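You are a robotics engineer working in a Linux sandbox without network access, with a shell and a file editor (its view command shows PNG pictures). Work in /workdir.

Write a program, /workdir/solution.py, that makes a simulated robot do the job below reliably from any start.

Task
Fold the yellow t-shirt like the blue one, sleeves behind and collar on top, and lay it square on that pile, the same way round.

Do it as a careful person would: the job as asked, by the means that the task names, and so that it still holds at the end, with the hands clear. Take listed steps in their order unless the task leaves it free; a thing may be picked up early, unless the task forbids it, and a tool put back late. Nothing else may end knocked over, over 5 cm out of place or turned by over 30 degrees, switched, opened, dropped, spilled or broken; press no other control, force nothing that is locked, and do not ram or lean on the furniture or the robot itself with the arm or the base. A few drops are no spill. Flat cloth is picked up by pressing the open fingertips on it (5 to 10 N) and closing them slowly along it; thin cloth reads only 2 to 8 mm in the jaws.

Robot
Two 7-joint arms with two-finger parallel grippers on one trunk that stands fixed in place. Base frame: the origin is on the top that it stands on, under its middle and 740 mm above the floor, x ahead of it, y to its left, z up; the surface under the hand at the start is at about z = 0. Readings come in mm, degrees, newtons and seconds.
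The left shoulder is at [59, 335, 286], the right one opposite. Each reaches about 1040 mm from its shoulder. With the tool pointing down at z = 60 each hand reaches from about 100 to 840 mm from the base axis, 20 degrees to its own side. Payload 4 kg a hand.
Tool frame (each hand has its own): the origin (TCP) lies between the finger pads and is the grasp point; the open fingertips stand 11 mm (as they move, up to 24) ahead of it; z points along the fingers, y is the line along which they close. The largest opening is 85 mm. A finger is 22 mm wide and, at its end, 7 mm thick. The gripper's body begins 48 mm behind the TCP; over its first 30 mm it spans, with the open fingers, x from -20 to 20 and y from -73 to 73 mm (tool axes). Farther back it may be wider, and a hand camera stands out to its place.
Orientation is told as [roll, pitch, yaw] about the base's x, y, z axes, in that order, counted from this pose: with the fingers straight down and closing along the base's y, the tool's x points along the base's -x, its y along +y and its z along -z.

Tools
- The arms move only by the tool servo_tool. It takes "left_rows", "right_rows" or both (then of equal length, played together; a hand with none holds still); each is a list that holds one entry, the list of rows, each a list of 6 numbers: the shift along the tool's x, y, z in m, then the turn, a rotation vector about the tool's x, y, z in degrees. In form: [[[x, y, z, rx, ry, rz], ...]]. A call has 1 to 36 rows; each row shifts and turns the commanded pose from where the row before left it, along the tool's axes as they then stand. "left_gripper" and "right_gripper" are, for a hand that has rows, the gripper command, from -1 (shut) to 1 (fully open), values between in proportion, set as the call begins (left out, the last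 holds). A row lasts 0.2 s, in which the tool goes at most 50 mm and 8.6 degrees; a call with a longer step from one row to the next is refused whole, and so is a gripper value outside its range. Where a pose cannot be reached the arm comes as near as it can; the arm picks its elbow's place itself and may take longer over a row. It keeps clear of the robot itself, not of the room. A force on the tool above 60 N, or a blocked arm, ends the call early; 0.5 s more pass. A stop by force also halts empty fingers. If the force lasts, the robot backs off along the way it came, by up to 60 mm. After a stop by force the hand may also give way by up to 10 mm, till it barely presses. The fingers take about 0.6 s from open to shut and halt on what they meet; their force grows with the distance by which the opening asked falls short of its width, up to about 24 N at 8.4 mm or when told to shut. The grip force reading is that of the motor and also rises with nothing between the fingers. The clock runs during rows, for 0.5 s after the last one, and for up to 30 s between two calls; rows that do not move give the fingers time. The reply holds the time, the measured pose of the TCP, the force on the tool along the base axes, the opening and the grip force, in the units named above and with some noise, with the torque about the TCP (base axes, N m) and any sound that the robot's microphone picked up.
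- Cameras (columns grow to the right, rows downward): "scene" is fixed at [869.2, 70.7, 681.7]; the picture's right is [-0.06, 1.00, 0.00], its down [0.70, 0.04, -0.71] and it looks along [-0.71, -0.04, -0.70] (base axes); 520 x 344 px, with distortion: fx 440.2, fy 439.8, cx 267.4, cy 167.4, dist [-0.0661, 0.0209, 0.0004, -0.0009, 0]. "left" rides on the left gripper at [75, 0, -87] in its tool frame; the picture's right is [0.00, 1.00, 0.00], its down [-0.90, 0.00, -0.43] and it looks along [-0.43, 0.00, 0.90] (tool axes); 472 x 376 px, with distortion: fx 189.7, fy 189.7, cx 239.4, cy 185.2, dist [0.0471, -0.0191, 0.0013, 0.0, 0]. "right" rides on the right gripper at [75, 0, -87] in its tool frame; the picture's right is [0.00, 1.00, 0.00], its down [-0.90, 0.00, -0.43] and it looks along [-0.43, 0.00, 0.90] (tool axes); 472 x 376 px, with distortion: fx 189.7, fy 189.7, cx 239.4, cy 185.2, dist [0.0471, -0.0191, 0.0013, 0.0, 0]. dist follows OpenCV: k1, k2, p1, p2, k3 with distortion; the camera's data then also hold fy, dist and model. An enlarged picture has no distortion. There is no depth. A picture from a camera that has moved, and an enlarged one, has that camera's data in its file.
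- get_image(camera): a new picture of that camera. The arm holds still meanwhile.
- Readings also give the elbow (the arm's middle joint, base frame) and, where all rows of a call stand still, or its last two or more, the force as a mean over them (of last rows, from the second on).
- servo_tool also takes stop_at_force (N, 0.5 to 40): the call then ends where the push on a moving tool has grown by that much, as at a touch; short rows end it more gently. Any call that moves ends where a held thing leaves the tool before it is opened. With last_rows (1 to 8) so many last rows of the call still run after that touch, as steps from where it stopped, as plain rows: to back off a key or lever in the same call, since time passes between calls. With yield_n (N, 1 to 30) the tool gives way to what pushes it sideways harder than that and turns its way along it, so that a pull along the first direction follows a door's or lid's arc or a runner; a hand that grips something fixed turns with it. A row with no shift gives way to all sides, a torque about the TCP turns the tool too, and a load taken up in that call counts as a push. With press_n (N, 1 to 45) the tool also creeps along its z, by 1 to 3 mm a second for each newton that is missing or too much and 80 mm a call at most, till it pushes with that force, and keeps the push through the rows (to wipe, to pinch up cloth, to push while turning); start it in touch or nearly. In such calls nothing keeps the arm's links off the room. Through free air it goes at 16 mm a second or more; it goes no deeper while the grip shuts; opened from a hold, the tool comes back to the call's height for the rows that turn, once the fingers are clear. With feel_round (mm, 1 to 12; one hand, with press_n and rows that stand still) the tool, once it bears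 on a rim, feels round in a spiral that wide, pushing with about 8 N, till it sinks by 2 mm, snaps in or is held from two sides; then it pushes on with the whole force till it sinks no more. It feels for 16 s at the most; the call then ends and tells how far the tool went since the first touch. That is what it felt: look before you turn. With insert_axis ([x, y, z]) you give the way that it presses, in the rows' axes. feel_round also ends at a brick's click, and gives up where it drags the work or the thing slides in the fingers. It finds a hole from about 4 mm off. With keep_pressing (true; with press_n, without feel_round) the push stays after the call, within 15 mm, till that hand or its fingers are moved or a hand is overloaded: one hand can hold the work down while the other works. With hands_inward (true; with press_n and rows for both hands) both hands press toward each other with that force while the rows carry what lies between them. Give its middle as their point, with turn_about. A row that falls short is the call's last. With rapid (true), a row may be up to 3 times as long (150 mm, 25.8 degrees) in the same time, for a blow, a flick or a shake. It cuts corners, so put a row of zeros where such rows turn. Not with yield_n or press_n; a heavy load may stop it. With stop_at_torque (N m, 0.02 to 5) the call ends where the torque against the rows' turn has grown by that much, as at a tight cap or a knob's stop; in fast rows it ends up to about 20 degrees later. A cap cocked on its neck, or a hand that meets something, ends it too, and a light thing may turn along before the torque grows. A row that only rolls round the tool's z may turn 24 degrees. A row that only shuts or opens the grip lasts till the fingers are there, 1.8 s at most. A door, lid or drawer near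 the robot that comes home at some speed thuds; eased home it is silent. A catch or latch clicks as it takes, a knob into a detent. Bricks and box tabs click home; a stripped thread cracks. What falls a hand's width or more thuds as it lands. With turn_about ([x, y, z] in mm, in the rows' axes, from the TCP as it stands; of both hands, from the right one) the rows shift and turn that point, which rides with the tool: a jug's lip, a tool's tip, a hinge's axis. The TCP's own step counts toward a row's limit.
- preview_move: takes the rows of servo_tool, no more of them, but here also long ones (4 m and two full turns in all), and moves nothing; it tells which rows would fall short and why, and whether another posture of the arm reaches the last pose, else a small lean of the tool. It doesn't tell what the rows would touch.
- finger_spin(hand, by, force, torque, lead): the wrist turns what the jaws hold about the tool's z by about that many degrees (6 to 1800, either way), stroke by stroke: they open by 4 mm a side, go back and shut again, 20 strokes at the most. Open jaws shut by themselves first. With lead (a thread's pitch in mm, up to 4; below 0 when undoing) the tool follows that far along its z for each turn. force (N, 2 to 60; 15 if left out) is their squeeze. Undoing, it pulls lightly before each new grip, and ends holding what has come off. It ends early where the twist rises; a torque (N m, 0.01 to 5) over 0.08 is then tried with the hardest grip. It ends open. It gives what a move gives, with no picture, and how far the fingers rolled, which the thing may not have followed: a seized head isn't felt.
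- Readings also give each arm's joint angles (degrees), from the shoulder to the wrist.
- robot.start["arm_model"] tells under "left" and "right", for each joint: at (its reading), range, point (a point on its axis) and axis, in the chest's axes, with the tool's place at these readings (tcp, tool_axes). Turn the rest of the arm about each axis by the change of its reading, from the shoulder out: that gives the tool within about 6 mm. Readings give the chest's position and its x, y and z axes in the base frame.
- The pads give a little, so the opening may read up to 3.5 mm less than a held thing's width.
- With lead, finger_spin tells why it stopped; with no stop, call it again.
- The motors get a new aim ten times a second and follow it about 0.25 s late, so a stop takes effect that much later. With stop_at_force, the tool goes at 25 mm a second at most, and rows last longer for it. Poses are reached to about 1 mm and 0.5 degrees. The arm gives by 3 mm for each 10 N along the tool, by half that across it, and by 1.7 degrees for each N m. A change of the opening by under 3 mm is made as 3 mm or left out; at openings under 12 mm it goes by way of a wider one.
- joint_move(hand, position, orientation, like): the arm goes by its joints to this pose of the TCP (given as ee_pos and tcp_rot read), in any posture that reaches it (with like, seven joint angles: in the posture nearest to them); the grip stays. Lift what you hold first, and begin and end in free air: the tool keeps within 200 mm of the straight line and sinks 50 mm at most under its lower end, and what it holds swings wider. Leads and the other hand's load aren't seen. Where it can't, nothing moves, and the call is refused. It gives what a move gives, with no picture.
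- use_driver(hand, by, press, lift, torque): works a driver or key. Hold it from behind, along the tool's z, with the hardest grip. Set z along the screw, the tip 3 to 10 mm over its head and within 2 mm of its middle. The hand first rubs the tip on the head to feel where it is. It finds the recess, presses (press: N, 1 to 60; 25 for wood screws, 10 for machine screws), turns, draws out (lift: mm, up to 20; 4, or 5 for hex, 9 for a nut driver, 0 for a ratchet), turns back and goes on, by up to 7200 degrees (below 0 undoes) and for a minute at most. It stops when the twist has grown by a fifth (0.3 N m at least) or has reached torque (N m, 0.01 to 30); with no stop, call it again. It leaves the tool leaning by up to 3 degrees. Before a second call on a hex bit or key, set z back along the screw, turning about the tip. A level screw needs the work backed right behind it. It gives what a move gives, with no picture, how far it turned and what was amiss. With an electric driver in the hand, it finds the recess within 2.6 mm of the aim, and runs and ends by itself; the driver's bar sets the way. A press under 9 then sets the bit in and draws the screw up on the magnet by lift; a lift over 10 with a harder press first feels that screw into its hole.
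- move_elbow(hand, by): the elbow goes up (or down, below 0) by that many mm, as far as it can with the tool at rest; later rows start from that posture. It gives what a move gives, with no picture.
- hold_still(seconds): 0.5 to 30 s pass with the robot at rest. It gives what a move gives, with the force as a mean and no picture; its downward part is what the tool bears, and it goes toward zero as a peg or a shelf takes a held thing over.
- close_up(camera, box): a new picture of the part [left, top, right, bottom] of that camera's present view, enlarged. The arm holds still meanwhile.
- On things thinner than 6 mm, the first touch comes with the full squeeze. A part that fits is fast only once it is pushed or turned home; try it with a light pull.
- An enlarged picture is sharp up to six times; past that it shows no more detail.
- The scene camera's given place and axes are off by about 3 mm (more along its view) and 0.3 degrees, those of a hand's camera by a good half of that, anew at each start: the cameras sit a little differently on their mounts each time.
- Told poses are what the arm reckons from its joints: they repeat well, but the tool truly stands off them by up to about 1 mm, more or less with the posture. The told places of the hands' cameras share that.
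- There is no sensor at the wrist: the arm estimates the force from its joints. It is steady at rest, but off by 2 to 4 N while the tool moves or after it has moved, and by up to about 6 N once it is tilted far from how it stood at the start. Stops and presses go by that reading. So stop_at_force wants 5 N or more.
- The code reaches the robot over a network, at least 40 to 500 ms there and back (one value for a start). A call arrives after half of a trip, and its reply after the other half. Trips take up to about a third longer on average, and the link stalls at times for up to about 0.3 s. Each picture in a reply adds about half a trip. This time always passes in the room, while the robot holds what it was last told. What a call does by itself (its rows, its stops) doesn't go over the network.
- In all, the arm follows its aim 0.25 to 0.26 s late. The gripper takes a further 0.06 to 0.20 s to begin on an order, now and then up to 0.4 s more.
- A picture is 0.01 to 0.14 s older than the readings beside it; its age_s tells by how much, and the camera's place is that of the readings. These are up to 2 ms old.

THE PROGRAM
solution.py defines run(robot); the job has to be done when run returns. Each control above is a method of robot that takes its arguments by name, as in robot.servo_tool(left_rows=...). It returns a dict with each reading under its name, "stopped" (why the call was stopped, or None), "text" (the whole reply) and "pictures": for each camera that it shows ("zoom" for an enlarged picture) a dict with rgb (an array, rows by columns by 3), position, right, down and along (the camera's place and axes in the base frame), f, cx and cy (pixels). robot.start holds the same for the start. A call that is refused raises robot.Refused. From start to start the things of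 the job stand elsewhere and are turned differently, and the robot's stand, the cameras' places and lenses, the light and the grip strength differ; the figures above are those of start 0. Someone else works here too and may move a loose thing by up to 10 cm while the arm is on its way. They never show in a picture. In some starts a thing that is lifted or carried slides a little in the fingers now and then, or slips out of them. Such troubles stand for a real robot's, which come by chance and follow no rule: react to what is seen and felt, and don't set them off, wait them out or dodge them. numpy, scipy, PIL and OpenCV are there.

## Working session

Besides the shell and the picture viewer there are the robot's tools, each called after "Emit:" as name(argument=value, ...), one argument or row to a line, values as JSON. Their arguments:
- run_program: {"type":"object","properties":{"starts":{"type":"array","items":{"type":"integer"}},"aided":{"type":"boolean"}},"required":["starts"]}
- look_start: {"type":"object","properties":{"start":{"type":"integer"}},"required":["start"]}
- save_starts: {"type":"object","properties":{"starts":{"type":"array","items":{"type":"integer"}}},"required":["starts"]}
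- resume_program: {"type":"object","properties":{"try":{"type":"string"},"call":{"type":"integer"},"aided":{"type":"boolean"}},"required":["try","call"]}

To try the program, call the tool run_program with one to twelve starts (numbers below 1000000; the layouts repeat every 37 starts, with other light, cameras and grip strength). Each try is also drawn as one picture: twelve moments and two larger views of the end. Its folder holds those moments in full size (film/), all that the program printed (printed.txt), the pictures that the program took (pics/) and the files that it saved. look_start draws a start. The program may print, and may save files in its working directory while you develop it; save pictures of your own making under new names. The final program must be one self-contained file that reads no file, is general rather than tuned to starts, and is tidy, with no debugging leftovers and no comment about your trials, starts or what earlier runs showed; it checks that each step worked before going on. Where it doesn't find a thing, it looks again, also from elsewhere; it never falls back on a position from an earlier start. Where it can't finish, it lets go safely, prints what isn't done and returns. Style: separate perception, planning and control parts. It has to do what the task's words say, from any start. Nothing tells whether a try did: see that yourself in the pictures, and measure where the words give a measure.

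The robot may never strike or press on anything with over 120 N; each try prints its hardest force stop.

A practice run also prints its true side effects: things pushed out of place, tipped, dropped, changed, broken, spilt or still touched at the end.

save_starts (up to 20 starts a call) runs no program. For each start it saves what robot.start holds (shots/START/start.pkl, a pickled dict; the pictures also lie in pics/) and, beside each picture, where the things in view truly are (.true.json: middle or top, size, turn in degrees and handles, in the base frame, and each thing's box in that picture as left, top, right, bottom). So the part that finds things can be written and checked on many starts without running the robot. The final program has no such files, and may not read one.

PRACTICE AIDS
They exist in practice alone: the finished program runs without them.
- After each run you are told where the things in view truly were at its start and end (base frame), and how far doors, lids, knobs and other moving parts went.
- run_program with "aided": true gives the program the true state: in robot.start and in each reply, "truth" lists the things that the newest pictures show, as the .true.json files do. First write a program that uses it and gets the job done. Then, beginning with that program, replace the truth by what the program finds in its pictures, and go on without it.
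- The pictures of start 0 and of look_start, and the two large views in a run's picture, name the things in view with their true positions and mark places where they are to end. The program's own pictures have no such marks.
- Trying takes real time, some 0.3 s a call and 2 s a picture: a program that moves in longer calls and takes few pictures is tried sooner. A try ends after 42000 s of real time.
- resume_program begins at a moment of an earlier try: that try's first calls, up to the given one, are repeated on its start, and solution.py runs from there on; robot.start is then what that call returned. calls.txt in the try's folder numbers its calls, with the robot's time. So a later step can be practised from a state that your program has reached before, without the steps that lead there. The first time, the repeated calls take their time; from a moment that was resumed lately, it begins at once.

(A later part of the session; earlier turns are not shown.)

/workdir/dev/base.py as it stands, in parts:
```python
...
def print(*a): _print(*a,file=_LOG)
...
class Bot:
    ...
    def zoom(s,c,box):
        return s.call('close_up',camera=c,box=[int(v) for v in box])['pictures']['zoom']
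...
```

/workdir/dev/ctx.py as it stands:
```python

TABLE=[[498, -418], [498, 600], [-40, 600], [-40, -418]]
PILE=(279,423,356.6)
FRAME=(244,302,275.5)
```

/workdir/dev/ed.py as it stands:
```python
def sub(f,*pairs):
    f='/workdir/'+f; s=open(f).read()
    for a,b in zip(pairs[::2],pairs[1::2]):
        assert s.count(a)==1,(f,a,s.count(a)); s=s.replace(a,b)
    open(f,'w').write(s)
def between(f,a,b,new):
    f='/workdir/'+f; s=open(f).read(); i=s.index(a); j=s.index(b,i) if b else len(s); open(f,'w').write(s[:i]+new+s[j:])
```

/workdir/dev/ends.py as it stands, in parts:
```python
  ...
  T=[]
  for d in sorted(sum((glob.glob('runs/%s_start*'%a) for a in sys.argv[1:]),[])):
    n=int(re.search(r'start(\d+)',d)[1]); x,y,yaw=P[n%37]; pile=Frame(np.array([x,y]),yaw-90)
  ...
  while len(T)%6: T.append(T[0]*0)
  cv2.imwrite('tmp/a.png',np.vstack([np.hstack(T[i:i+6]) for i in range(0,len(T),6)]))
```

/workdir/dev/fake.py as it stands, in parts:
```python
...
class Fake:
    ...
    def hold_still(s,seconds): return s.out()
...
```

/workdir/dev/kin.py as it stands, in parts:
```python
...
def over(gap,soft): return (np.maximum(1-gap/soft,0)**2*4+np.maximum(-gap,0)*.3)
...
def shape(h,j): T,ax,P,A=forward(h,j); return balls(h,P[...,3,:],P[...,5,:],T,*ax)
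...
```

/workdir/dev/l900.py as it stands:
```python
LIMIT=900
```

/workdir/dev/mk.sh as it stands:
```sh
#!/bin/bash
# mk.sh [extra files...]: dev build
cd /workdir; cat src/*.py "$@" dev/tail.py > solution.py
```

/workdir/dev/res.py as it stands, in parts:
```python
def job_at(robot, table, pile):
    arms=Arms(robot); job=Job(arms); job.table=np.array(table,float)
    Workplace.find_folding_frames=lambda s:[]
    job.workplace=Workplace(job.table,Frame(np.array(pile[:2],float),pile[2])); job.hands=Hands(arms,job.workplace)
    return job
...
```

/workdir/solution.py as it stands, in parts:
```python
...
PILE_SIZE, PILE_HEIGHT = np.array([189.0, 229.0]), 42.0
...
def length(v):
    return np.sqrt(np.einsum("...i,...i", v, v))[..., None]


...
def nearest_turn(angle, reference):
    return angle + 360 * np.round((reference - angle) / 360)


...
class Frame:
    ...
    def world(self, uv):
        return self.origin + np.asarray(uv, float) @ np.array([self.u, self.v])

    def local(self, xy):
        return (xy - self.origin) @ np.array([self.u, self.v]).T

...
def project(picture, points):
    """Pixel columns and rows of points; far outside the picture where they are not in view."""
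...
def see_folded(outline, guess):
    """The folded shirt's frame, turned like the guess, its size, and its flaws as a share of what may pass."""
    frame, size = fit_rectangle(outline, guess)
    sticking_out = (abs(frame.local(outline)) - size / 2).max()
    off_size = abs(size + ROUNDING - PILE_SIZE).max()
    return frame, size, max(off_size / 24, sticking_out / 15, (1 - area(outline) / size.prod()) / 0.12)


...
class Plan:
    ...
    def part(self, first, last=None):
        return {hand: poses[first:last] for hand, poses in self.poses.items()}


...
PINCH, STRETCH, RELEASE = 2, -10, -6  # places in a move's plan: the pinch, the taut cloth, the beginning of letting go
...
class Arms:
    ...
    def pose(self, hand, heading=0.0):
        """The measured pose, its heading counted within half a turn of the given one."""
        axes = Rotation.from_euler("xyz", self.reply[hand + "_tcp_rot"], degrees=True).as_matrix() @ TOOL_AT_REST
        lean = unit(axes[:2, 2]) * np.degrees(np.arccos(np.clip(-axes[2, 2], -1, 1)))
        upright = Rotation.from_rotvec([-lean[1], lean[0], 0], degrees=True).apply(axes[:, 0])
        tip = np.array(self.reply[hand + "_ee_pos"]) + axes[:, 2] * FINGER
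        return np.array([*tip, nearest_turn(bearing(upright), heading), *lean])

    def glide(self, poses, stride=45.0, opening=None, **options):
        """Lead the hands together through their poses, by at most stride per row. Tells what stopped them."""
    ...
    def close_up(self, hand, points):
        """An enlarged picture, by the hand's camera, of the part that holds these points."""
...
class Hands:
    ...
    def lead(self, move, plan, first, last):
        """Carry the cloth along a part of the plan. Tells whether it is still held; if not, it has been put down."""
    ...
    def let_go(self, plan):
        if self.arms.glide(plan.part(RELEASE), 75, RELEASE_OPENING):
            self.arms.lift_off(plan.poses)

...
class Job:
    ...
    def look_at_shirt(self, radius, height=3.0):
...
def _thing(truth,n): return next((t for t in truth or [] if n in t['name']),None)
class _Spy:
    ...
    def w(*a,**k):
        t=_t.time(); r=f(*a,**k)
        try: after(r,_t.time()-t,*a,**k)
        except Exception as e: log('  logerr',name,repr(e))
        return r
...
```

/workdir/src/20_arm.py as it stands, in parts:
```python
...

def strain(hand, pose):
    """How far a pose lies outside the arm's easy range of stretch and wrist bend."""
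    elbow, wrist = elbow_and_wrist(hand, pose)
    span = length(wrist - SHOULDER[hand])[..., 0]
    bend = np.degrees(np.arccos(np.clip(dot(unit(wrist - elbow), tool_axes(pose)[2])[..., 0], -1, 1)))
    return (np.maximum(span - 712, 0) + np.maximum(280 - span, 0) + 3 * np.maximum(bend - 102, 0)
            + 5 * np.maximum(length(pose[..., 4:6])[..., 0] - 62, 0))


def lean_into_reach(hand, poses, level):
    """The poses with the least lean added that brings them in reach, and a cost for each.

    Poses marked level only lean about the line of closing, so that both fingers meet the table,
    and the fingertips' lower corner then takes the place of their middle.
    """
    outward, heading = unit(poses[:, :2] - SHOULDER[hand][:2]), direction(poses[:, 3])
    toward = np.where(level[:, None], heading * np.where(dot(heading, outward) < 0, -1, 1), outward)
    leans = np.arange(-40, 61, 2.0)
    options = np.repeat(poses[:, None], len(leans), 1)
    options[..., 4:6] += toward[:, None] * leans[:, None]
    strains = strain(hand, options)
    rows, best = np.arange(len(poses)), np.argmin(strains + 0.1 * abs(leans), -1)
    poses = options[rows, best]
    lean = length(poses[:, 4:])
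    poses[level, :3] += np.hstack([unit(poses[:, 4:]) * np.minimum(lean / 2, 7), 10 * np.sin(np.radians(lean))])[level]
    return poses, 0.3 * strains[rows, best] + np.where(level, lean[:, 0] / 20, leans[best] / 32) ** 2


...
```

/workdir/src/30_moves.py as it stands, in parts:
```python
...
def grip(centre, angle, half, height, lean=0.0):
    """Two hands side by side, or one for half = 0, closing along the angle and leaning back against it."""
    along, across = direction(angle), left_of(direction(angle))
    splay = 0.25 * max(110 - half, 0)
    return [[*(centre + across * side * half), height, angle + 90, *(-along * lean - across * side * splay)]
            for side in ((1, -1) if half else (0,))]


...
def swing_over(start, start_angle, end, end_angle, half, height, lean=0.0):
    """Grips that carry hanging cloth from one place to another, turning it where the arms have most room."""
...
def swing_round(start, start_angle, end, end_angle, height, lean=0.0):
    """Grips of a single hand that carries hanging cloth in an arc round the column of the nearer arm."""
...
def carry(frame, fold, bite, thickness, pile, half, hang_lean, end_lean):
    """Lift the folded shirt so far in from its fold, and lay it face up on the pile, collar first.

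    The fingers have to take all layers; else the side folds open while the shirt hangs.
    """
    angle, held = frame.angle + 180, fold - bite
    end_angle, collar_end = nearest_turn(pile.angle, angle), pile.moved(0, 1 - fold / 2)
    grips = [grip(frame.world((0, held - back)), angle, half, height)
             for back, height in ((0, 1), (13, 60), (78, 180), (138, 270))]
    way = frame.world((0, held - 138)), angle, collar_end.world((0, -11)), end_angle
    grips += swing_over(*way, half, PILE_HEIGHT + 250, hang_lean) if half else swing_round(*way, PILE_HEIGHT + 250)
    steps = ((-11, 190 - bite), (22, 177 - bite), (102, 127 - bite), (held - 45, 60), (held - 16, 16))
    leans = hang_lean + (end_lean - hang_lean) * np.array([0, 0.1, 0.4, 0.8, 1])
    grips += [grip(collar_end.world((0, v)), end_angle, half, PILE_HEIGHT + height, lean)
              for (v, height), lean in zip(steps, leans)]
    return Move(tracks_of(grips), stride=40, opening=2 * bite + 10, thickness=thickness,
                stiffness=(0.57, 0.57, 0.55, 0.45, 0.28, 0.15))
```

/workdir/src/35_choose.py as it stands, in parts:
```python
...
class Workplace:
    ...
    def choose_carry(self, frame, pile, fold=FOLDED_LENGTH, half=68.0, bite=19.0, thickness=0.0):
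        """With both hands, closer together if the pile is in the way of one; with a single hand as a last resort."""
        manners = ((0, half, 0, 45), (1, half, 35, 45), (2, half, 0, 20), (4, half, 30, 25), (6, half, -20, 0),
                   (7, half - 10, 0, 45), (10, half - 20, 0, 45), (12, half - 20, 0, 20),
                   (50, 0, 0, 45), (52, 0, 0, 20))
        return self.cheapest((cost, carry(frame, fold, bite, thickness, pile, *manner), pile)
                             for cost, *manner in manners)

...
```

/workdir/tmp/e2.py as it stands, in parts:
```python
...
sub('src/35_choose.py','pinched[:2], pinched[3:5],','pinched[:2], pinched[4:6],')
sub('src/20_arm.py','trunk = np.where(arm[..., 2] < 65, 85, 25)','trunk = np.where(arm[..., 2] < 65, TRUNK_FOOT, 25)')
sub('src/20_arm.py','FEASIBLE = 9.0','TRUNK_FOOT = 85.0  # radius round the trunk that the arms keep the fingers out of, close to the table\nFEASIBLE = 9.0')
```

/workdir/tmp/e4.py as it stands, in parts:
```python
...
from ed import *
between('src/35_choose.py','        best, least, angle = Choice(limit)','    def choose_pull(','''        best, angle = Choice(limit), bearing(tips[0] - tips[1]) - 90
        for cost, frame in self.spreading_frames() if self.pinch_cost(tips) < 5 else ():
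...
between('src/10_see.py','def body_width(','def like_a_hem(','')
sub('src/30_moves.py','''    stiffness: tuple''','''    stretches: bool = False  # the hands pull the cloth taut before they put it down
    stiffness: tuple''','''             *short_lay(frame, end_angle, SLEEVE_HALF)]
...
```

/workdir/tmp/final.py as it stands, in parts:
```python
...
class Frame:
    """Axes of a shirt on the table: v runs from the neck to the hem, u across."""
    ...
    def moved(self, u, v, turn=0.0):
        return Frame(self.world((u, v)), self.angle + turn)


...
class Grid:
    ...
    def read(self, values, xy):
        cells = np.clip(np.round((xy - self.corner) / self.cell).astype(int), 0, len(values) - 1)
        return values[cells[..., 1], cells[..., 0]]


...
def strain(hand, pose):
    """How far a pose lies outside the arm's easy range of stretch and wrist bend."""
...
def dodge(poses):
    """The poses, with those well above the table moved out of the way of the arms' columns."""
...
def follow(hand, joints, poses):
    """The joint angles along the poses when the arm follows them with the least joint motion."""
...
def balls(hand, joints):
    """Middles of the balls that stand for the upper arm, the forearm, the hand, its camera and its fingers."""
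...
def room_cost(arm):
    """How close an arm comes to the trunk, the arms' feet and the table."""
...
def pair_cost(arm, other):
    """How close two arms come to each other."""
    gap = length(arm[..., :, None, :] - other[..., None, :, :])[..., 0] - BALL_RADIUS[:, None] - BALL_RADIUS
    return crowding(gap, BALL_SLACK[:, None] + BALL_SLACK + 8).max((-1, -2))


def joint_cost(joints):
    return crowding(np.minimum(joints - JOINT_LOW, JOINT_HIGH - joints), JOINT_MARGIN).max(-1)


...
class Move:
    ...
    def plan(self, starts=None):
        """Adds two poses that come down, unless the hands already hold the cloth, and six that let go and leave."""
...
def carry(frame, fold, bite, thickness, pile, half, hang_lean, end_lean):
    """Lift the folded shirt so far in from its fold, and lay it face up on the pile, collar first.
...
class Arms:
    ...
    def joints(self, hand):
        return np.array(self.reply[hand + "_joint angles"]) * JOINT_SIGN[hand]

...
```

```bash
cd /workdir && cat > tmp/q.py <<'EOF'
import sys,pickle,glob,re
S=''.join(open(f).read() for f in sorted(glob.glob('src/*.py')))
exec(S)
pile=Frame(np.array([389.,21]),290.5); fr=Frame(np.array([286.,310]),233.6).moved(0,-110.5)
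def why(m):
    p=m.plan(); print('cost %.1f'%p.cost)
    arms={}
    for h in p.poses:
        q=p.poses[h]; d=np.concatenate([np.linspace(a,b,4,endpoint=False) for a,b in zip(q,q[1:])]); J=follow(h,p.joints[h],dodge(d)); arms[h]=balls(h,J)
        print(h,'room',room_cost(arms[h]).reshape(-1,4).max(1).round().astype(int).tolist(),'joint',joint_cost(J).reshape(-1,4).max(1).round().astype(int).tolist(),'strain',strain(h,q).round().astype(int).tolist())
    print('pair',pair_cost(*arms.values()).reshape(-1,4).max(1).round().astype(int).tolist())
    return p
p=why(carry(fr,221,19,4,pile,63,0,45)); print({h:q[2:16,:3].round().astype(int).tolist() for h,q in p.poses.items()})
why(carry(fr,221,19,4,pile,63,35,45))
EOF
OMP_NUM_THREADS=1 python3 tmp/q.py; grep -E "FOLDED|CARRY|FRAMES" runs/046_start2588/log.txt runs/046_start2625/log.txt runs/041_start2350/log.txt | cut -c15-150
```

```text
cost 40.1
left room [0, 0, 0, 0, 0, 0, 0, 0, 0, 0, 0, 0, 0, 0, 0, 0, 0, 0, 0, 0] joint [0, 0, 0, 0, 0, 0, 0, 0, 0, 0, 0, 0, 0, 0, 0, 0, 0, 0, 0, 0] strain [0, 0, 3, 0, 0, 0, 0, 0, 0, 0, 0, 0, 0, 0, 3, 4, 6, 0, 0, 0, 0]
right room [0, 0, 0, 0, 0, 0, 2, 41, 46, 13, 22, 31, 30, 0, 0, 0, 0, 0, 0, 0] joint [0, 0, 0, 0, 0, 0, 0, 0, 0, 2, 1, 0, 1, 4, 5, 5, 5, 6, 7, 7] strain [0, 0, 0, 0, 0, 0, 0, 0, 0, 0, 0, 0, 0, 0, 0, 0, 0, 0, 0, 0, 0]
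pair [9, 13, 13, 6, 0, 0, 0, 0, 0, 0, 0, 0, 0, 3, 4, 4, 5, 6, 9, 9]
{'left': [[175, 278, 5], [189, 284, 60], [227, 337, 180], [263, 385, 270], [333, 208, 292], [387, 111, 292], [414, 92, 292], [414, 159, 292], [414, 159, 213], [427, 126, 200], [457, 46, 150], [476, -5, 102], [485, -29, 58], [485, -30, 59]], 'right': [[277, 203, 6], [290, 209, 60], [329, 262, 180], [364, 310, 270], [382, 92, 292], [369, -14, 292], [335, -6, 292], [296, 115, 292], [296, 115, 213], [309, 82, 200], [339, 2, 150], [358, -50, 102], [367, -75, 58], [368, -76, 59]]}
cost 15.7
left room [0, 0, 0, 0, 0, 0, 0, 0, 0, 0, 0, 0, 0, 0, 0, 0, 0, 0, 0, 0] joint [0, 0, 0, 0, 0, 0, 0, 0, 0, 0, 0, 0, 0, 0, 0, 0, 0, 0, 0, 0] strain [0, 0, 3, 0, 0, 0, 0, 0, 0, 2, 1, 3, 2, 1, 3, 4, 6, 0, 0, 0, 0]
right room [0, 0, 0, 0, 0, 0, 0, 0, 0, 0, 0, 0, 0, 0, 0, 0, 0, 0, 0, 0] joint [0, 0, 0, 0, 0, 0, 0, 0, 0, 1, 0, 0, 0, 0, 0, 0, 0, 0, 0, 0] strain [0, 0, 0, 0, 0, 0, 0, 0, 0, 0, 0, 0, 0, 0, 0, 0, 0, 0, 0, 0, 0]
pair [9, 13, 13, 6, 0, 0, 0, 0, 0, 0, 0, 0, 0, 0, 0, 0, 0, 0, 0, 0]
2588/log.txt:  FRAMES 13s [('29.4', '(413,359,225.0)'), ('30.3', '(437,380,220.0)'), ('35.9', '(461,383,225.0)')]
2588/log.txt:  FOLDED (325,267,225.7) [181. 218.] flaw 0.53 rel [ -0.3 121.8]
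2588/log.txt:  CARRY [[-33, -26], [-34, -43]]
2588/log.txt:  FOLDED (393,25,291.6) [179. 229.] flaw 0.48 rel [6.1 1.1]
2625/log.txt:  FRAMES 13s [('30.0', '(413,359,225.0)'), ('30.3', '(437,380,220.0)'), ('36.2', '(461,383,225.0)')]
2625/log.txt:  FOLDED (317,271,226.6) [173. 214.] flaw 0.44 rel [  0.6 123. ]
2625/log.txt:  CARRY [[-33, -26], [-35, -43]]
2625/log.txt:  FOLDED (388,25,293.2) [176. 221.] flaw 0.70 rel [ 3.9 -1.7]
2350/log.txt:  FRAMES 6s [('16.7', '(395,443,235.0)'), ('18.7', '(446,407,230.0)'), ('19.0', '(362,486,245.0)')]
2350/log.txt:  FOLDED (291,-102,102.8) [183. 221.] flaw 0.36 rel [ -0.8 127.9]
2350/log.txt:  CARRY [[0, -33]]
2350/log.txt:  FOLDED (479,58,346.1) [191. 230.] flaw 1.11 rel [  8.6 -10.3]
2350/log.txt:  FOLDED (336,316,236.0) [190. 214.] flaw 0.48 rel [  6.  119.7]
2350/log.txt:  CARRY [[0, -23], [0, -45]]
2350/log.txt:  FOLDED (487,29,351.4) [185. 219.] flaw 0.44 rel [-13.7   6.8]
2350/log.txt:  FRAMES 5s [('19.0', '(403,441,240.0)'), ('19.2', '(410,395,230.0)'), ('19.8', '(470,431,230.0)')]
2350/log.txt:  FOLDED (311,318,234.0) [180. 218.] flaw 0.50 rel [  7.2 125.8]
2350/log.txt:  CARRY [[0, -32], [0, -38]]
```

```bash
cd /workdir && for n in 040_start2335 040_start2372 041_start2409; do echo $n; tail -2 runs/$n/printed.txt | cut -c1-100; grep -E "FOLDED|CARRY|FRAMES|TABLE" runs/$n/log.txt | cut -c1-130; done; cat > tmp/e.py <<'EOF'
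import sys; sys.argv=['x']
src=open('dev/ends.py').read().replace("sorted(sum((glob.glob('runs/%s_start*'%a) for a in sys.argv[1:]),[]))","['runs/040_start2335','runs/040_start2372','runs/041_start2409','runs/043_start2483']")
exec(src)
a=cv2.imread('tmp/a.png')[:,:980]; b=cv2.imread('shots/4/pics/000_scene.png') if os.path.exists('shots/4/pics/000_scene.png') else cv2.imread(glob.glob('runs/040_start2335/pics/*scene.png')[0])
b=cv2.resize(b,(int(b.shape[1]*a.shape[0]/b.shape[0]),a.shape[0])); cv2.imwrite('tmp/a.png',np.hstack([a,b]))
EOF
OMP_NUM_THREADS=1 python3 tmp/e.py
```

```text
040_start2335
[1.0, 0.0, -0.1, -0.7] (81.0, [61.0, 51.0, 65.0, 64.0])
pat done
  TABLE [[617, 20], [36, 600], [-40, 600], [-40, -600], [-3, -600]]
  FRAMES 13s [('56.7', '(431,-155,125.0)'), ('58.1', '(383,-131,125.0)'), ('58.7', '(379,-177,120.0)')]
  FOLDED (364,-44,125.6) [180. 222.] flaw 0.44 rel [ -1.1 125.8]
  CARRY [[0, -45]]
  FOLDED (-124,491,55.9) [175. 229.] flaw 0.47 rel [ 3.5 -6.8]
040_start2372
[-0.7, 0.1, -1.2, 0.4] (97.0, [54.0, 48.0, 56.0, 60.0])
pat done
  TABLE [[617, 20], [36, 600], [-40, 600], [-40, -600], [-3, -600]]
  FRAMES 11s [('56.7', '(431,-155,125.0)'), ('58.1', '(383,-131,125.0)'), ('58.6', '(379,-177,120.0)')]
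  FOLDED (365,-48,127.9) [176. 214.] flaw 0.40 rel [ -1.1 127. ]
  CARRY [[0, -45]]
  FOLDED (-125,494,63.6) [175. 220.] flaw 0.61 rel [ 1.9 -3.6]
041_start2409
Beginning again: forced
The yellow shirt lies folded on the pile.
  TABLE [[617, 20], [36, 600], [-40, 600], [-40, -600], [-25, -600]]
  FRAMES 22s [('59.8', '(355,-129,120.0)'), ('62.1', '(415,-153,120.0)'), ('64.0', '(443,-179,125.0)')]
  FOLDED (367,-26,123.7) [173. 216.] flaw 0.47 rel [ -0.4 120.2]
  CARRY [[0, -45]]
  FOLDED (-116,484,57.4) [169. 226.] flaw 0.61 rel [-5.3 -5.4]
  FOLDED (364,-21,122.5) [168. 219.] flaw 0.66 rel [ -4.9 129.2]
  CARRY [[0, -45]]
  FOLDED (-123,487,53.8) [166. 226.] flaw 0.76 rel [ 2.5 -6.6]
2335 L4 size [175. 229.] edges [ 7. -8.  2. -3.] turn -0 out 5 wrinkles 4
2372 L4 size [175. 220.] edges [ 2. -1.  8. -2.] turn 8 out 9 wrinkles 290
2409 L4 size [166. 226.] edges [ 7. -9. -8. -8.] turn -3 out 6 wrinkles 2
2483 L4 size [169. 222.] edges [-5. -0. -9. -3.] turn 1 out 12 wrinkles 234
```

View /workdir/tmp/a.png

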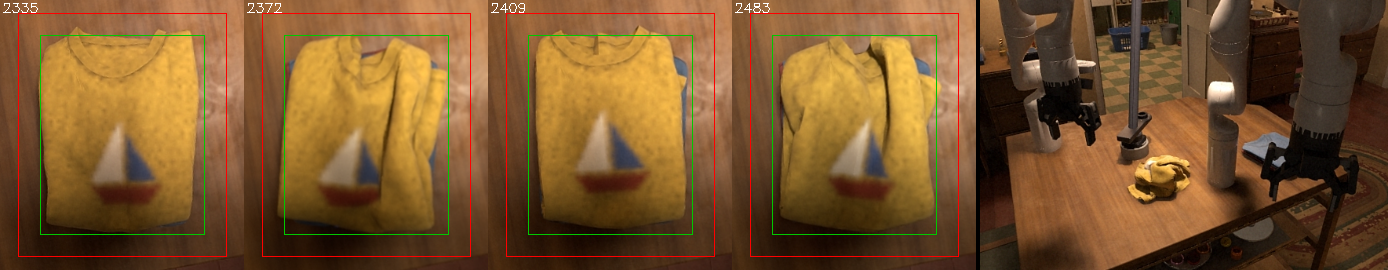

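```bash
cd /workdir && cat dev/mkres.py; echo ----; cat dev/res.py | head -30; echo ----; grep -nE "PILE|FOLDED|CARRY|take|^# " runs/040_start2372/log.txt | tail -32 | head -20 | cut -c1-130; grep -n close_up runs/043_start2483/calls.txt | head -16 | tr '\n' ';'
```

```text
"""mkres.py RUNDIR CALL: writes dev/ctx.py with what the program knew at that call"""
import sys,re
L=open(sys.argv[1]+'/log.txt').read(); m=[m for m in re.finditer(r'^# (\d+) ',L,re.M) if int(m[1])>int(sys.argv[2])]
L=L[:m[0].start()] if m else L
open('dev/ctx.py','w').write('\nTABLE=%s\nPILE=(%s)\nFRAME=(%s)\n'%(re.findall(r'TABLE (.*)',L)[-1],re.findall(r'PILE \((.*)\)',L)[-1],(re.findall(r'MATCH \((.*?)\)',L) or ['0,0,0'])[-1]))
----


def job_at(robot, table, pile):
    arms=Arms(robot); job=Job(arms); job.table=np.array(table,float)
    Workplace.find_folding_frames=lambda s:[]
    job.workplace=Workplace(job.table,Frame(np.array(pile[:2],float),pile[2])); job.hands=Hands(arms,job.workplace)
    return job
def hang_state(job,tag,cam='scene',save=False):
    a=job.arms; p=a.robot.get_image(camera=cam); y=_thing(p.get('truth'),'yellow')
    if save: cv2.imwrite('x_%s.png'%tag,p['pictures'][cam]['rgb'][...,::-1])
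    l,r=(a.pose(h)[:3] for h in HANDS); F=Frame((l+r)[:2]/2,bearing((l-r)[:2])-90)
    if y: print(tag,'t %.1f'%p.get('clock',0),'h %.0f'%l[2],[[*F.local(np.array(c[:2])).round().astype(int).tolist(),int(c[2])] for c in y['own_corners'][:2]+[y['neck']]])
def on_pile_report(job,pile):
    job.place=pile.origin; s=job.look_at_shirt(190,57); F,size,flaw=see_folded(s.outline,pile); y=_thing(SPY.truth,'yellow')
    print('size',size.round(),'flaw %.2f'%flaw,'rel',pile.local(F.origin).round(),'%.1f'%((F.angle-pile.angle+180)%360-180),'top',y['top_z'],[[*pile.local(np.array(c[:2])).round().astype(int).tolist(),int(c[2])] for c in y['own_corners'][:2]+[y['neck']]])
----
144:# 114 pic left {'top_z': 36.0, 'lies_open': 0.26, 'own_corners': [[405.0, -133.0, 4.0], [443.0, -106.0, 4.0], [373.0, -71.0, 2
145:# 115 servo 5s t 336.0  l[310, 22, 54] F[0.2, -1.0, 0.4] w48.3 g0
146:# 116 servo 33s t 337.8  l[312, 20, 29] F[-1.0, -0.8, 8.2] w49.3 g2
147:# 117 servo 64s t 340.3  l[313, 20, 31] F[1.3, -0.9, 4.1] w4.5 g40
148:# 118 servo 156s t 348.1  l[158, 673, 316] F[1.1, -0.3, -1.9] w4.5 g40
149:# 119 servo 108s t 353.6  l[-67, 579, 75] F[-1.1, 0.9, 0.4] w3.8 g40
150:# 120 servo 24s t 355.8  l[-50, 605, 250] F[1.4, 1.5, -0.2] w28.0 g0
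151:# 121 joint 4s t 360.3  l[-71, 451, 392] F[-0.2, 0.3, -1.7] w28.0 g0
152:# 122 pic left {'top_z': 100.0, 'lies_open': 0.25, 'own_corners': [[-122.0, 398.0, 55.0], [-166.0, 438.0, 52.0], [-136.0, 453.
154:  FOLDED (-125,494,63.6) [175. 220.] flaw 0.61 rel [ 1.9 -3.6]
155:# 124 pic left {'top_z': 100.0, 'lies_open': 0.25, 'own_corners': [[-122.0, 398.0, 55.0], [-166.0, 438.0, 52.0], [-136.0, 453.
156:# 125 joint 2s t 363.1  l[-148, 454, 214] F[-0.2, 0.4, 1.1] w28.0 g0
157:# 126 servo 6s t 364.4  l[-148, 454, 104] F[1.8, 0.3, -1.1] w59.8 g0
158:# 127 servo 10s t 365.1  l[-148, 454, 86] F[0.2, 0.2, 0.3] w59.8 g0
159:# 128 servo 12s t 365.9  l[-148, 454, 79] F[1.5, 1.0, 0.1] w59.8 g0
160:# 129 servo 12s t 366.6  l[-148, 454, 74] F[0.4, 0.1, 2.5] w59.8 g0
161:# 130 servo 11s t 367.8  l[-148, 454, 214] F[-0.6, 1.8, -0.7] w59.8 g0
162:# 131 pic left {'top_z': 98.0, 'lies_open': 0.25, 'own_corners': [[-121.0, 397.0, 55.0], [-167.0, 438.0, 48.0], [-137.0, 451.0
163:# 132 joint 1s t 369.5  l[-110, 513, 214] F[-1.9, -0.1, -2.6] w59.8 g0
164:# 133 servo 1s t 370.6  l[-111, 512, 104] F[-1.4, -0.4, 0.3] w59.8 g0
9:9 29.5 s close_up;12:12 55.0 s close_up;28:28 112.5 s close_up;41:41 158.5 s close_up;56:56 209.2 s close_up;72:72 269.5 s close_up;87:87 330.1 s close_up;102:102 383.2 s close_up;117:117 442.9 s close_up;132:132 498.6 s close_up;147:147 551.3 s close_up;159:159 586.6 s close_up;174:174 634.1 s close_up;189:189 682.1 s close_up;204:204 738.0 s close_up;219:219 788.0 s close_up;
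```

```bash
cd /workdir && grep -E "PILE" runs/040_start2372/log.txt | tail -1; grep -E "take" runs/040_start2372/log.txt | tail -1; cat > dev/x6.py <<'EOF'


TABLE=[[617, 20], [36, 600], [-40, 600], [-40, -600], [-3, -600]]
def snap(job,tag):
    a=job.arms; w=a.robot.get_image(camera='scene'); y=_thing(w.get('truth'),'yellow'); w=w['pictures']['scene']
    c=np.array(project(w,a.aim['left'][:3]-(0,0,90))); box=[int(v) for v in (*np.clip(c-(75,55),0,(370,234)),*(np.clip(c-(75,55),0,(370,234))+(150,110)))]
    cv2.imwrite('x_%s.png'%tag,a.robot.close_up(camera='scene',box=box)['pictures']['zoom']['rgb'][...,::-1])
    cv2.imwrite('h_%s.png'%tag,a.robot.get_image(camera='left')['pictures']['left']['rgb'][...,::-1])
    print(tag,a.aim['left'].round(),y and [[*job.workplace.pile.local(np.array(c[:2])).round().astype(int).tolist(),int(c[2])] for c in y['own_corners']+[y['neck']]])
def run(robot):
    job=job_at(robot,TABLE,(-120,491,55.5)); a=job.arms; pile=job.workplace.pile
    m=carry(Frame(np.array([365.,-48]),127.9).moved(0,-107),214,19,4.2,pile,0,0,45); p=m.plan(); q=p.poses['left']
    a.aim['left'][3]=nearest_turn(a.aim['left'][3],q[PINCH,3]); print(q.round().astype(int).tolist()[2:-5])
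    a.glide(p.part(PINCH+1,PINCH+4),m.stride); snap(job,'0')
    a.glide(p.part(PINCH+4,RELEASE-5),m.stride); a.robot.hold_still(seconds=1.5); snap(job,'1')
    a.glide(p.part(RELEASE-5,RELEASE-3),m.stride); snap(job,'2')
    a.glide(p.part(RELEASE-3,RELEASE),m.stride); job.hands.let_go(p)
    job.place=pile.origin; s=job.look_at_shirt(190,57); F,size,flaw=see_folded(s.outline,pile)
    print('size',size.round(),'flaw %.2f'%flaw,'rel',pile.local(F.origin).round(),'wr',(length(F.moved(0,-size[1]/2).local(s.wrinkles)/(75,68))>1).sum())
EOF
cat src/*.py dev/res.py dev/x6.py > solution.py; sed -i 's/^def hang_state/def _thing(truth,n): return next((t for t in truth or [] if n in t["name"]),None)\ndef hang_state/' dev/res.py; cat src/*.py dev/res.py dev/x6.py > solution.py; python3 -c "import solution"; cp -r src src_bak10
```

```text
  PILE (-121,496,57.3)
== take cost 0.0 {'left': [311, 22, 1, 38, 0, 0]}
```

Emit:
resume_program(
  try="040_start2372",
  call=117,
  aided=true,
)

```text
start 2372: the program ran to its end; ended at 366 s after 19 calls; force stops 0; side effects: none; picture: runs/047_start2372/film.png
truly, at the start (base frame, mm): yellow t-shirt middle [124.0, 154.0, 31.0], its own corners (two of the hem, then the upper outer ends) [[147.0, 176.0, 2.0], [118.0, 170.0, 1.0], [27.0, 196.0, 1.0], [189.0, 71.0, 2.0]], the middle of its top edge [102.0, 106.0, 2.0], 21% lying open
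truly, at the end (base frame, mm): yellow t-shirt middle [-121.0, 495.0, 59.0], its own corners (two of the hem, then the upper outer ends) [[-132.0, 392.0, 50.0], [-175.0, 429.0, 49.0], [-136.0, 457.0, 51.0], [-142.0, 524.0, 60.0]], the middle of its top edge [-181.0, 421.0, 43.0], 25% lying open; folded blue t-shirt middle [-119.0, 492.0, 31.0], turned 146.0 degrees; folded red t-shirt middle [-127.0, 482.0, 10.0], turned 144.0 degrees
[[311, 21, 1, 38, 0, 0], [319, 11, 60, 38, 0, 0], [359, -40, 180, 38, 0, 0], [396, -87, 270, 38, 0, 0], [534, 206, 292, 56, 0, 0], [473, 495, 292, 74, 0, 0], [272, 669, 292, 92, 0, 0], [36, 683, 292, 110, 0, 0], [-134, 565, 292, 128, 0, 0], [-186, 395, 292, 146, 0, 0], [-186, 395, 213, 146, 0, 0], [-166, 424, 200, 146, -3, -4], [-118, 494, 150, 146, -10, -15], [-89, 536, 102, 146, -20, -30], [-75, 557, 58, 146, -25, -37], [-74, 557, 59, 146, -25, -37]]
0 [396. -87. 270.  38.   0.   0.] [[-764, -230, 93], [-777, -187, 91], [-771, -204, 155], [-763, -164, 212], [-759, -193, 79]]
1 [-186.  395.  292.  146.    0.    0.] [[-36, -98, 118], [6, -87, 117], [-8, -84, 178], [31, -116, 232], [17, -105, 108]]
2 [-166.  424.  200.  146.   -3.   -4.] [[-41, -98, 43], [4, -99, 43], [-6, -69, 78], [31, -89, 139], [13, -108, 43]]
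size [171. 221.] flaw 0.94 rel [ 9. -7.] wr 206
```

```bash
cd /workdir && cat > dev/xv.py <<'EOF'
import sys,glob,cv2,numpy as np
d=glob.glob('runs/%s_start*'%sys.argv[1])[0]; H=250
def ld(f):
    a=cv2.imread(f).astype('f'); a=np.clip(a*230/np.percentile(a,99),0,255).astype('u1'); return cv2.resize(a,(int(a.shape[1]*H/a.shape[0]),H))
z=sorted(glob.glob(d+'/pics/*zoom.png'),key=lambda f:int(f.split('/')[-1].split('_')[0]))[-1]
R=[np.hstack([ld(f) for f in r]) for r in (sorted(glob.glob(d+'/x_*.png')),sorted(glob.glob(d+'/h_*.png'))[1:]+[z]) if r]; W=max(r.shape[1] for r in R)
cv2.imwrite('tmp/a.png',np.vstack([np.pad(r,((0,0),(0,W-r.shape[1]),(0,0))) for r in R]))
EOF
python3 dev/xv.py 047
```

```text
(no output)
```

View /workdir/tmp/a.png

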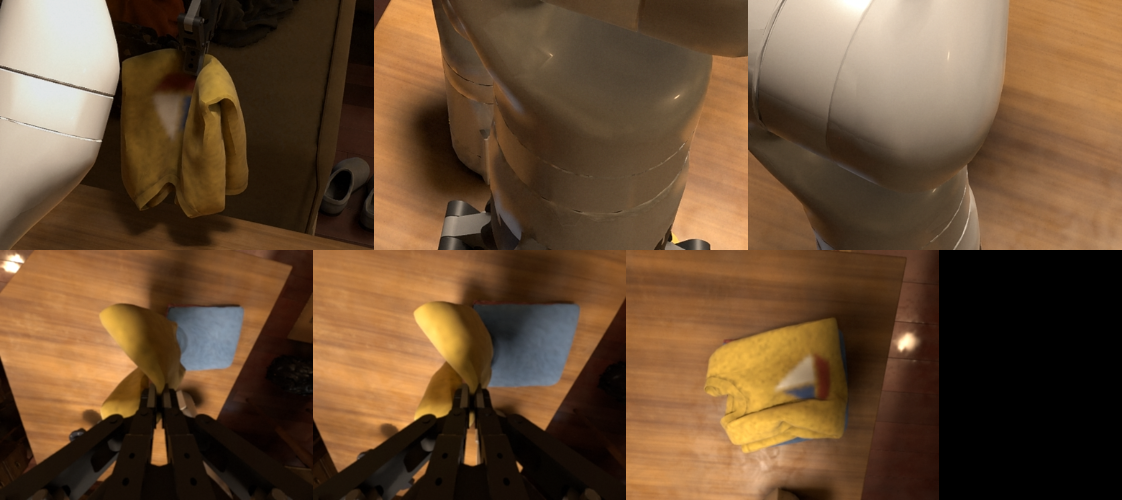

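```bash
cd /workdir && cat > dev/x7.py <<'EOF'
def run(robot):
    job=job_at(robot,TABLE,(-121,496,57.3)); a=job.arms; pile=job.workplace.pile
    fr=Frame(np.array([365.,-48]),127.9).moved(0,-107)
    m=carry(fr,214,19,4.2,pile,0,0,45); p=m.plan(); q=p.poses['left']
    a.aim['left'][3]=nearest_turn(a.aim['left'][3],q[PINCH,3]); hd=q[PINCH,3]
    def P(back,h,lean=0): return np.r_[fr.world((0,195-back)),h,hd,fr.v*lean]
    a.glide({'left':[P(*s) for s in LIFT]},m.stride); snap(job,'0')
    if SHAKE:
        a.glide({'left':[P(*s) for s in SHAKE]},140); snap(job,'1')
    a.glide(p.part(PINCH+3,RELEASE),m.stride); job.hands.let_go(p)
    job.place=pile.origin; s=job.look_at_shirt(190,57); F,size,flaw=see_folded(s.outline,pile)
    print('size',size.round(),'flaw %.2f'%flaw,'rel',pile.local(F.origin).round(),'wr',(length(F.moved(0,-size[1]/2).local(s.wrinkles)/(75,68))>1).sum())
EOF
sed -i "s/^    print(tag,a.aim.*$//; /h_%s.png/d" dev/x6.py
echo "LIFT=((-10,60),(-10,180),(10,270),(138,270)); SHAKE=()" > dev/v.py; cat src/*.py dev/res.py dev/x6.py dev/x7.py dev/v.py > solution.py; python3 -c "import solution"
```

```text
(no output)
```

Emit:
resume_program(
  try="040_start2372",
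  call=117,
  aided=true,
)

```text
start 2372: the program ran to its end; ended at 363 s after 9 calls; force stops 0; side effects: none; picture: runs/048_start2372/film.png
truly, at the start (base frame, mm): yellow t-shirt middle [124.0, 154.0, 31.0], its own corners (two of the hem, then the upper outer ends) [[147.0, 176.0, 2.0], [118.0, 170.0, 1.0], [27.0, 196.0, 1.0], [189.0, 71.0, 2.0]], the middle of its top edge [102.0, 106.0, 2.0], 21% lying open
truly, at the end (base frame, mm): yellow t-shirt middle [-121.0, 500.0, 60.0], its own corners (two of the hem, then the upper outer ends) [[-125.0, 399.0, 45.0], [-171.0, 434.0, 53.0], [-140.0, 456.0, 55.0], [-144.0, 526.0, 60.0]], the middle of its top edge [-171.0, 421.0, 43.0], 25% lying open; folded blue t-shirt middle [-119.0, 492.0, 31.0], turned 146.0 degrees; folded red t-shirt middle [-127.0, 482.0, 10.0], turned 144.0 degrees
size [171. 221.] flaw 1.14 rel [ 9. -7.] wr 250
```

```bash
cd /workdir && sed -i "s/^R=.*/R=[np.hstack([ld(f) for f in sorted(glob.glob(d+'\/x_*.png'))+[z]])]; W=R[0].shape[1]/" dev/xv.py && python3 dev/xv.py 048
```

```text
(no output)
```

View /workdir/tmp/a.png

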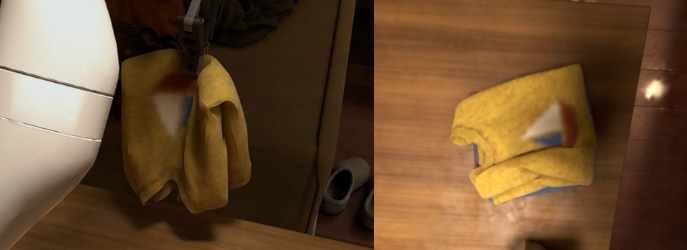

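```bash
cd /workdir && cat > dev/x7.py <<'EOF'
def run(robot):
    job=job_at(robot,TABLE,(-121,496,57.3)); a=job.arms; pile=job.workplace.pile
    fr=Frame(np.array([365.,-48]),127.9).moved(0,-107)
    m=carry(fr,214,19,4.2,pile,0,0,45); p=m.plan(); q=p.poses['left']
    a.aim['left'][3]=nearest_turn(a.aim['left'][3],q[PINCH,3]); hd=q[RELEASE,3]
    def P(v,h,lean): return np.r_[pile.world((0,v-106)),42+h,hd,-pile.v*lean]
    def pic(t): cv2.imwrite('x_%s.png'%t,robot.get_image(camera='left')['pictures']['left']['rgb'][...,::-1])
    a.glide(p.part(PINCH+1,RELEASE-5),m.stride); pic(0)
    print(a.glide({'left':[P(0,250,75)]},40)); pic(1)
    print(a.glide({'left':[P(0,320,75),P(0,320,75),P(0,230,75),P(0,320,75),P(0,320,75),P(0,230,75),P(0,250,75)]},140)); pic(2)
    print(a.glide({'left':[P(0,160,70),P(35,145,70),P(110,100,65),P(155,55,55),P(180,16,45)]},40)); job.hands.let_go(p)
    job.place=pile.origin; s=job.look_at_shirt(190,57); F,size,flaw=see_folded(s.outline,pile)
    print('size',size.round(),'flaw %.2f'%flaw,'rel',pile.local(F.origin).round(),'wr',(length(F.moved(0,-size[1]/2).local(s.wrinkles)/(75,68))>1).sum())
EOF
cat src/*.py dev/res.py dev/x6.py dev/x7.py > solution.py; python3 -c "import solution"
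```

```text
(no output)
```

Emit:
resume_program(
  try="040_start2372",
  call=117,
  aided=true,
)

```text
start 2372: the program ran to its end; ended at 364 s after 12 calls; force stops 0; side effects: none; picture: runs/049_start2372/film.png
truly, at the start (base frame, mm): yellow t-shirt middle [124.0, 154.0, 31.0], its own corners (two of the hem, then the upper outer ends) [[147.0, 176.0, 2.0], [118.0, 170.0, 1.0], [27.0, 196.0, 1.0], [189.0, 71.0, 2.0]], the middle of its top edge [102.0, 106.0, 2.0], 21% lying open
truly, at the end (base frame, mm): yellow t-shirt middle [-127.0, 495.0, 59.0], its own corners (two of the hem, then the upper outer ends) [[-143.0, 391.0, 53.0], [-186.0, 426.0, 49.0], [-155.0, 451.0, 57.0], [-152.0, 522.0, 60.0]], the middle of its top edge [-189.0, 422.0, 44.0], 25% lying open; folded blue t-shirt middle [-119.0, 492.0, 31.0], turned 146.0 degrees
None
None
None
size [172. 221.] flaw 0.68 rel [ 10. -10.] wr 35
```

```bash
cd /workdir && python3 dev/xv.py 049
```

```text
(no output)
```

View /workdir/tmp/a.png

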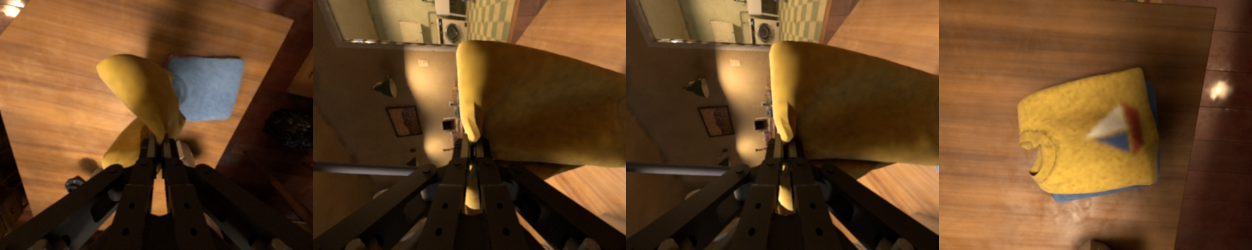

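```bash
cd /workdir && python3 - <<'EOF'
import sys; sys.path.insert(0,'dev')
from ed import *
sub('src/20_arm.py','''def strain(hand, pose):
    """How far a pose lies outside the arm's easy range of stretch and wrist bend."""''','''def strain(hand, pose, wanted_lean=0.0):
    """How far a pose lies outside the arm's easy range of stretch, wrist bend and lean."""''',
'length(pose[..., 4:6])[..., 0] - 62, 0))','length(pose[..., 4:6])[..., 0] - np.maximum(wanted_lean, 62), 0))',
'strains = strain(hand, options)','strains = strain(hand, options, length(poses[:, 4:6]))')
sub('src/30_moves.py','''    The fingers have to take all layers; else the side folds open while the shirt hangs.
''','''    The fingers have to take all layers; else the side folds open while the shirt hangs. From a single hand the
    sides droop toward the chest and pleat it; they fall back once that hand leans far over.
''','''    grips += swing_over(*way, half, PILE_HEIGHT + 250, hang_lean) if half else swing_round(*way, PILE_HEIGHT + 250)
''','''    if half:
        grips += swing_over(*way, half, PILE_HEIGHT + 250, hang_lean)
    else:
        grips += swing_round(*way, PILE_HEIGHT + 250) + [grip(*way[2:], 0, PILE_HEIGHT + 250, hang_lean)]
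''')
sub('src/35_choose.py','(50, 0, 0, 45), (52, 0, 0, 20))','(50, 0, 78, 45), (53, 0, 62, 45), (56, 0, 0, 45), (58, 0, 0, 20))')
EOF
cat > tmp/q.py <<'EOF'
import sys,pickle,glob,re
exec(''.join(open(f).read() for f in sorted(glob.glob('src/*.py'))))
for pl,f in (((389,21,290.5),(286,310,233.6)),((-121,496,57.3),(365,-48,127.9)),((479,58,346),(291,-102,102.8))):
    pile=Frame(np.array(pl[:2],float),pl[2]); fr=Frame(np.array(f[:2],float),f[2]).moved(0,-108)
    for m in ((78,45),(62,45),(0,45)):
        p=carry(fr,216,19,4,pile,0,*m).plan(); (h,q),=p.poses.items(); print(m,h,round(p.cost,1),[(*pile.local(r[:2]).round().astype(int).tolist(),int(r[4:]@-pile.v),int(r[4:]@pile.u)) for r in q[RELEASE-7:RELEASE:2]])
EOF
OMP_NUM_THREADS=1 python3 tmp/q.py
cat > dev/x7.py <<'EOF'
def run(robot):
    job=job_at(robot,TABLE,PILE); a=job.arms; pile=job.workplace.pile
    c=job.workplace.choose_carry(Frame(np.array(FR[:2],float),FR[2]).moved(0,-FR[3]/2),pile,FR[3],65,19,4.2); m,p=c.move,c.plan; (h,q),=p.poses.items(); print(round(c.cost,1))
    a.aim[h][3]=nearest_turn(a.aim[h][3],q[PINCH,3]); job.hands.lead(m,p,PINCH+1,RELEASE); job.hands.let_go(p)
    job.place=pile.origin; s=job.look_at_shirt(190,57); F,size,flaw=see_folded(s.outline,pile)
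    print('size',size.round(),'flaw %.2f'%flaw,'rel',pile.local(F.origin).round(),'wr',(length(F.moved(0,-size[1]/2).local(s.wrinkles)/(75,68))>1).sum())
EOF
echo "PILE=(-121,496,57.3); FR=(365,-48,127.9,214)" > dev/v.py; cat src/*.py dev/res.py dev/x6.py dev/x7.py dev/v.py > solution.py; python3 -c "import solution"
```

```text
(78, 45) right 0.1 [(0, -118, 0, 0), (0, -74, 78, 0), (0, 24, 64, 0), (0, 81, 45, 0)]
(62, 45) right 0.1 [(0, -118, 0, 0), (0, -83, 61, 0), (0, 20, 55, 0), (0, 81, 45, 0)]
(0, 45) right 0.1 [(0, -118, 0, 0), (0, -118, 0, 0), (0, 3, 17, 0), (0, 81, 45, 0)]
(78, 45) left 0.0 [(0, -118, 0, 0), (0, -74, 78, 0), (0, 24, 64, 0), (0, 81, 45, 0)]
(62, 45) left 0.0 [(0, -118, 0, 0), (0, -83, 62, 0), (0, 20, 55, 0), (0, 81, 45, 0)]
(0, 45) left 0.0 [(0, -118, 0, 0), (0, -118, 0, 0), (0, 3, 18, 0), (0, 81, 45, 0)]
(78, 45) right 0.8 [(0, -118, 0, 0), (0, -80, 66, 27), (0, 18, 50, 21), (0, 79, 35, 12)]
(62, 45) right 0.4 [(0, -118, 0, 0), (0, -86, 56, 14), (0, 15, 45, 15), (0, 79, 35, 12)]
(0, 45) right 0.3 [(0, -118, 0, 0), (0, -118, 0, 0), (0, 3, 18, 0), (0, 79, 35, 12)]
```

Emit:
resume_program(
  try="040_start2372",
  call=117,
  aided=true,
)

```text
start 2372: the program ran to its end; ended at 364 s after 6 calls; force stops 0; side effects: none; picture: runs/050_start2372/film.png
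truly, at the start (base frame, mm): yellow t-shirt middle [124.0, 154.0, 31.0], its own corners (two of the hem, then the upper outer ends) [[147.0, 176.0, 2.0], [118.0, 170.0, 1.0], [27.0, 196.0, 1.0], [189.0, 71.0, 2.0]], the middle of its top edge [102.0, 106.0, 2.0], 21% lying open
truly, at the end (base frame, mm): yellow t-shirt middle [-123.0, 502.0, 60.0], its own corners (two of the hem, then the upper outer ends) [[-139.0, 403.0, 48.0], [-178.0, 439.0, 48.0], [-150.0, 462.0, 52.0], [-147.0, 529.0, 62.0]], the middle of its top edge [-184.0, 423.0, 43.0], 25% lying open; folded blue t-shirt middle [-119.0, 492.0, 31.0], turned 146.0 degrees; folded red t-shirt middle [-127.0, 482.0, 10.0], turned 144.0 degrees
50.0
size [174. 228.] flaw 0.84 rel [10. -6.] wr 1
```

```bash
cd /workdir && OMP_NUM_THREADS=1 python3 dev/ends.py 049 050 && python3 -c "
import cv2; a=cv2.imread('tmp/a.png'); cv2.imwrite('tmp/a.png',a[:,:490])"
```

```text
2372 L4 size [172. 221.] edges [21. -9. 11. -9.] turn 4 out 7 wrinkles 26
2372 L4 size [174. 228.] edges [ 20. -12.  11.  -1.] turn 4 out 8 wrinkles 2
```

View /workdir/tmp/a.png

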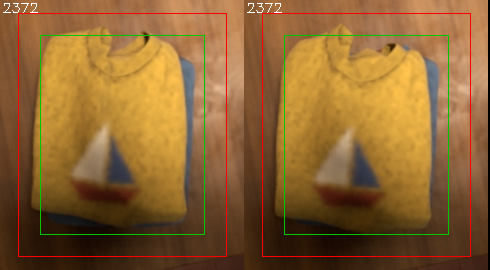

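```bash
cd /workdir && dev/mk.sh dev/l900.py && python3 -c "import solution"
```

```text
(no output)
```

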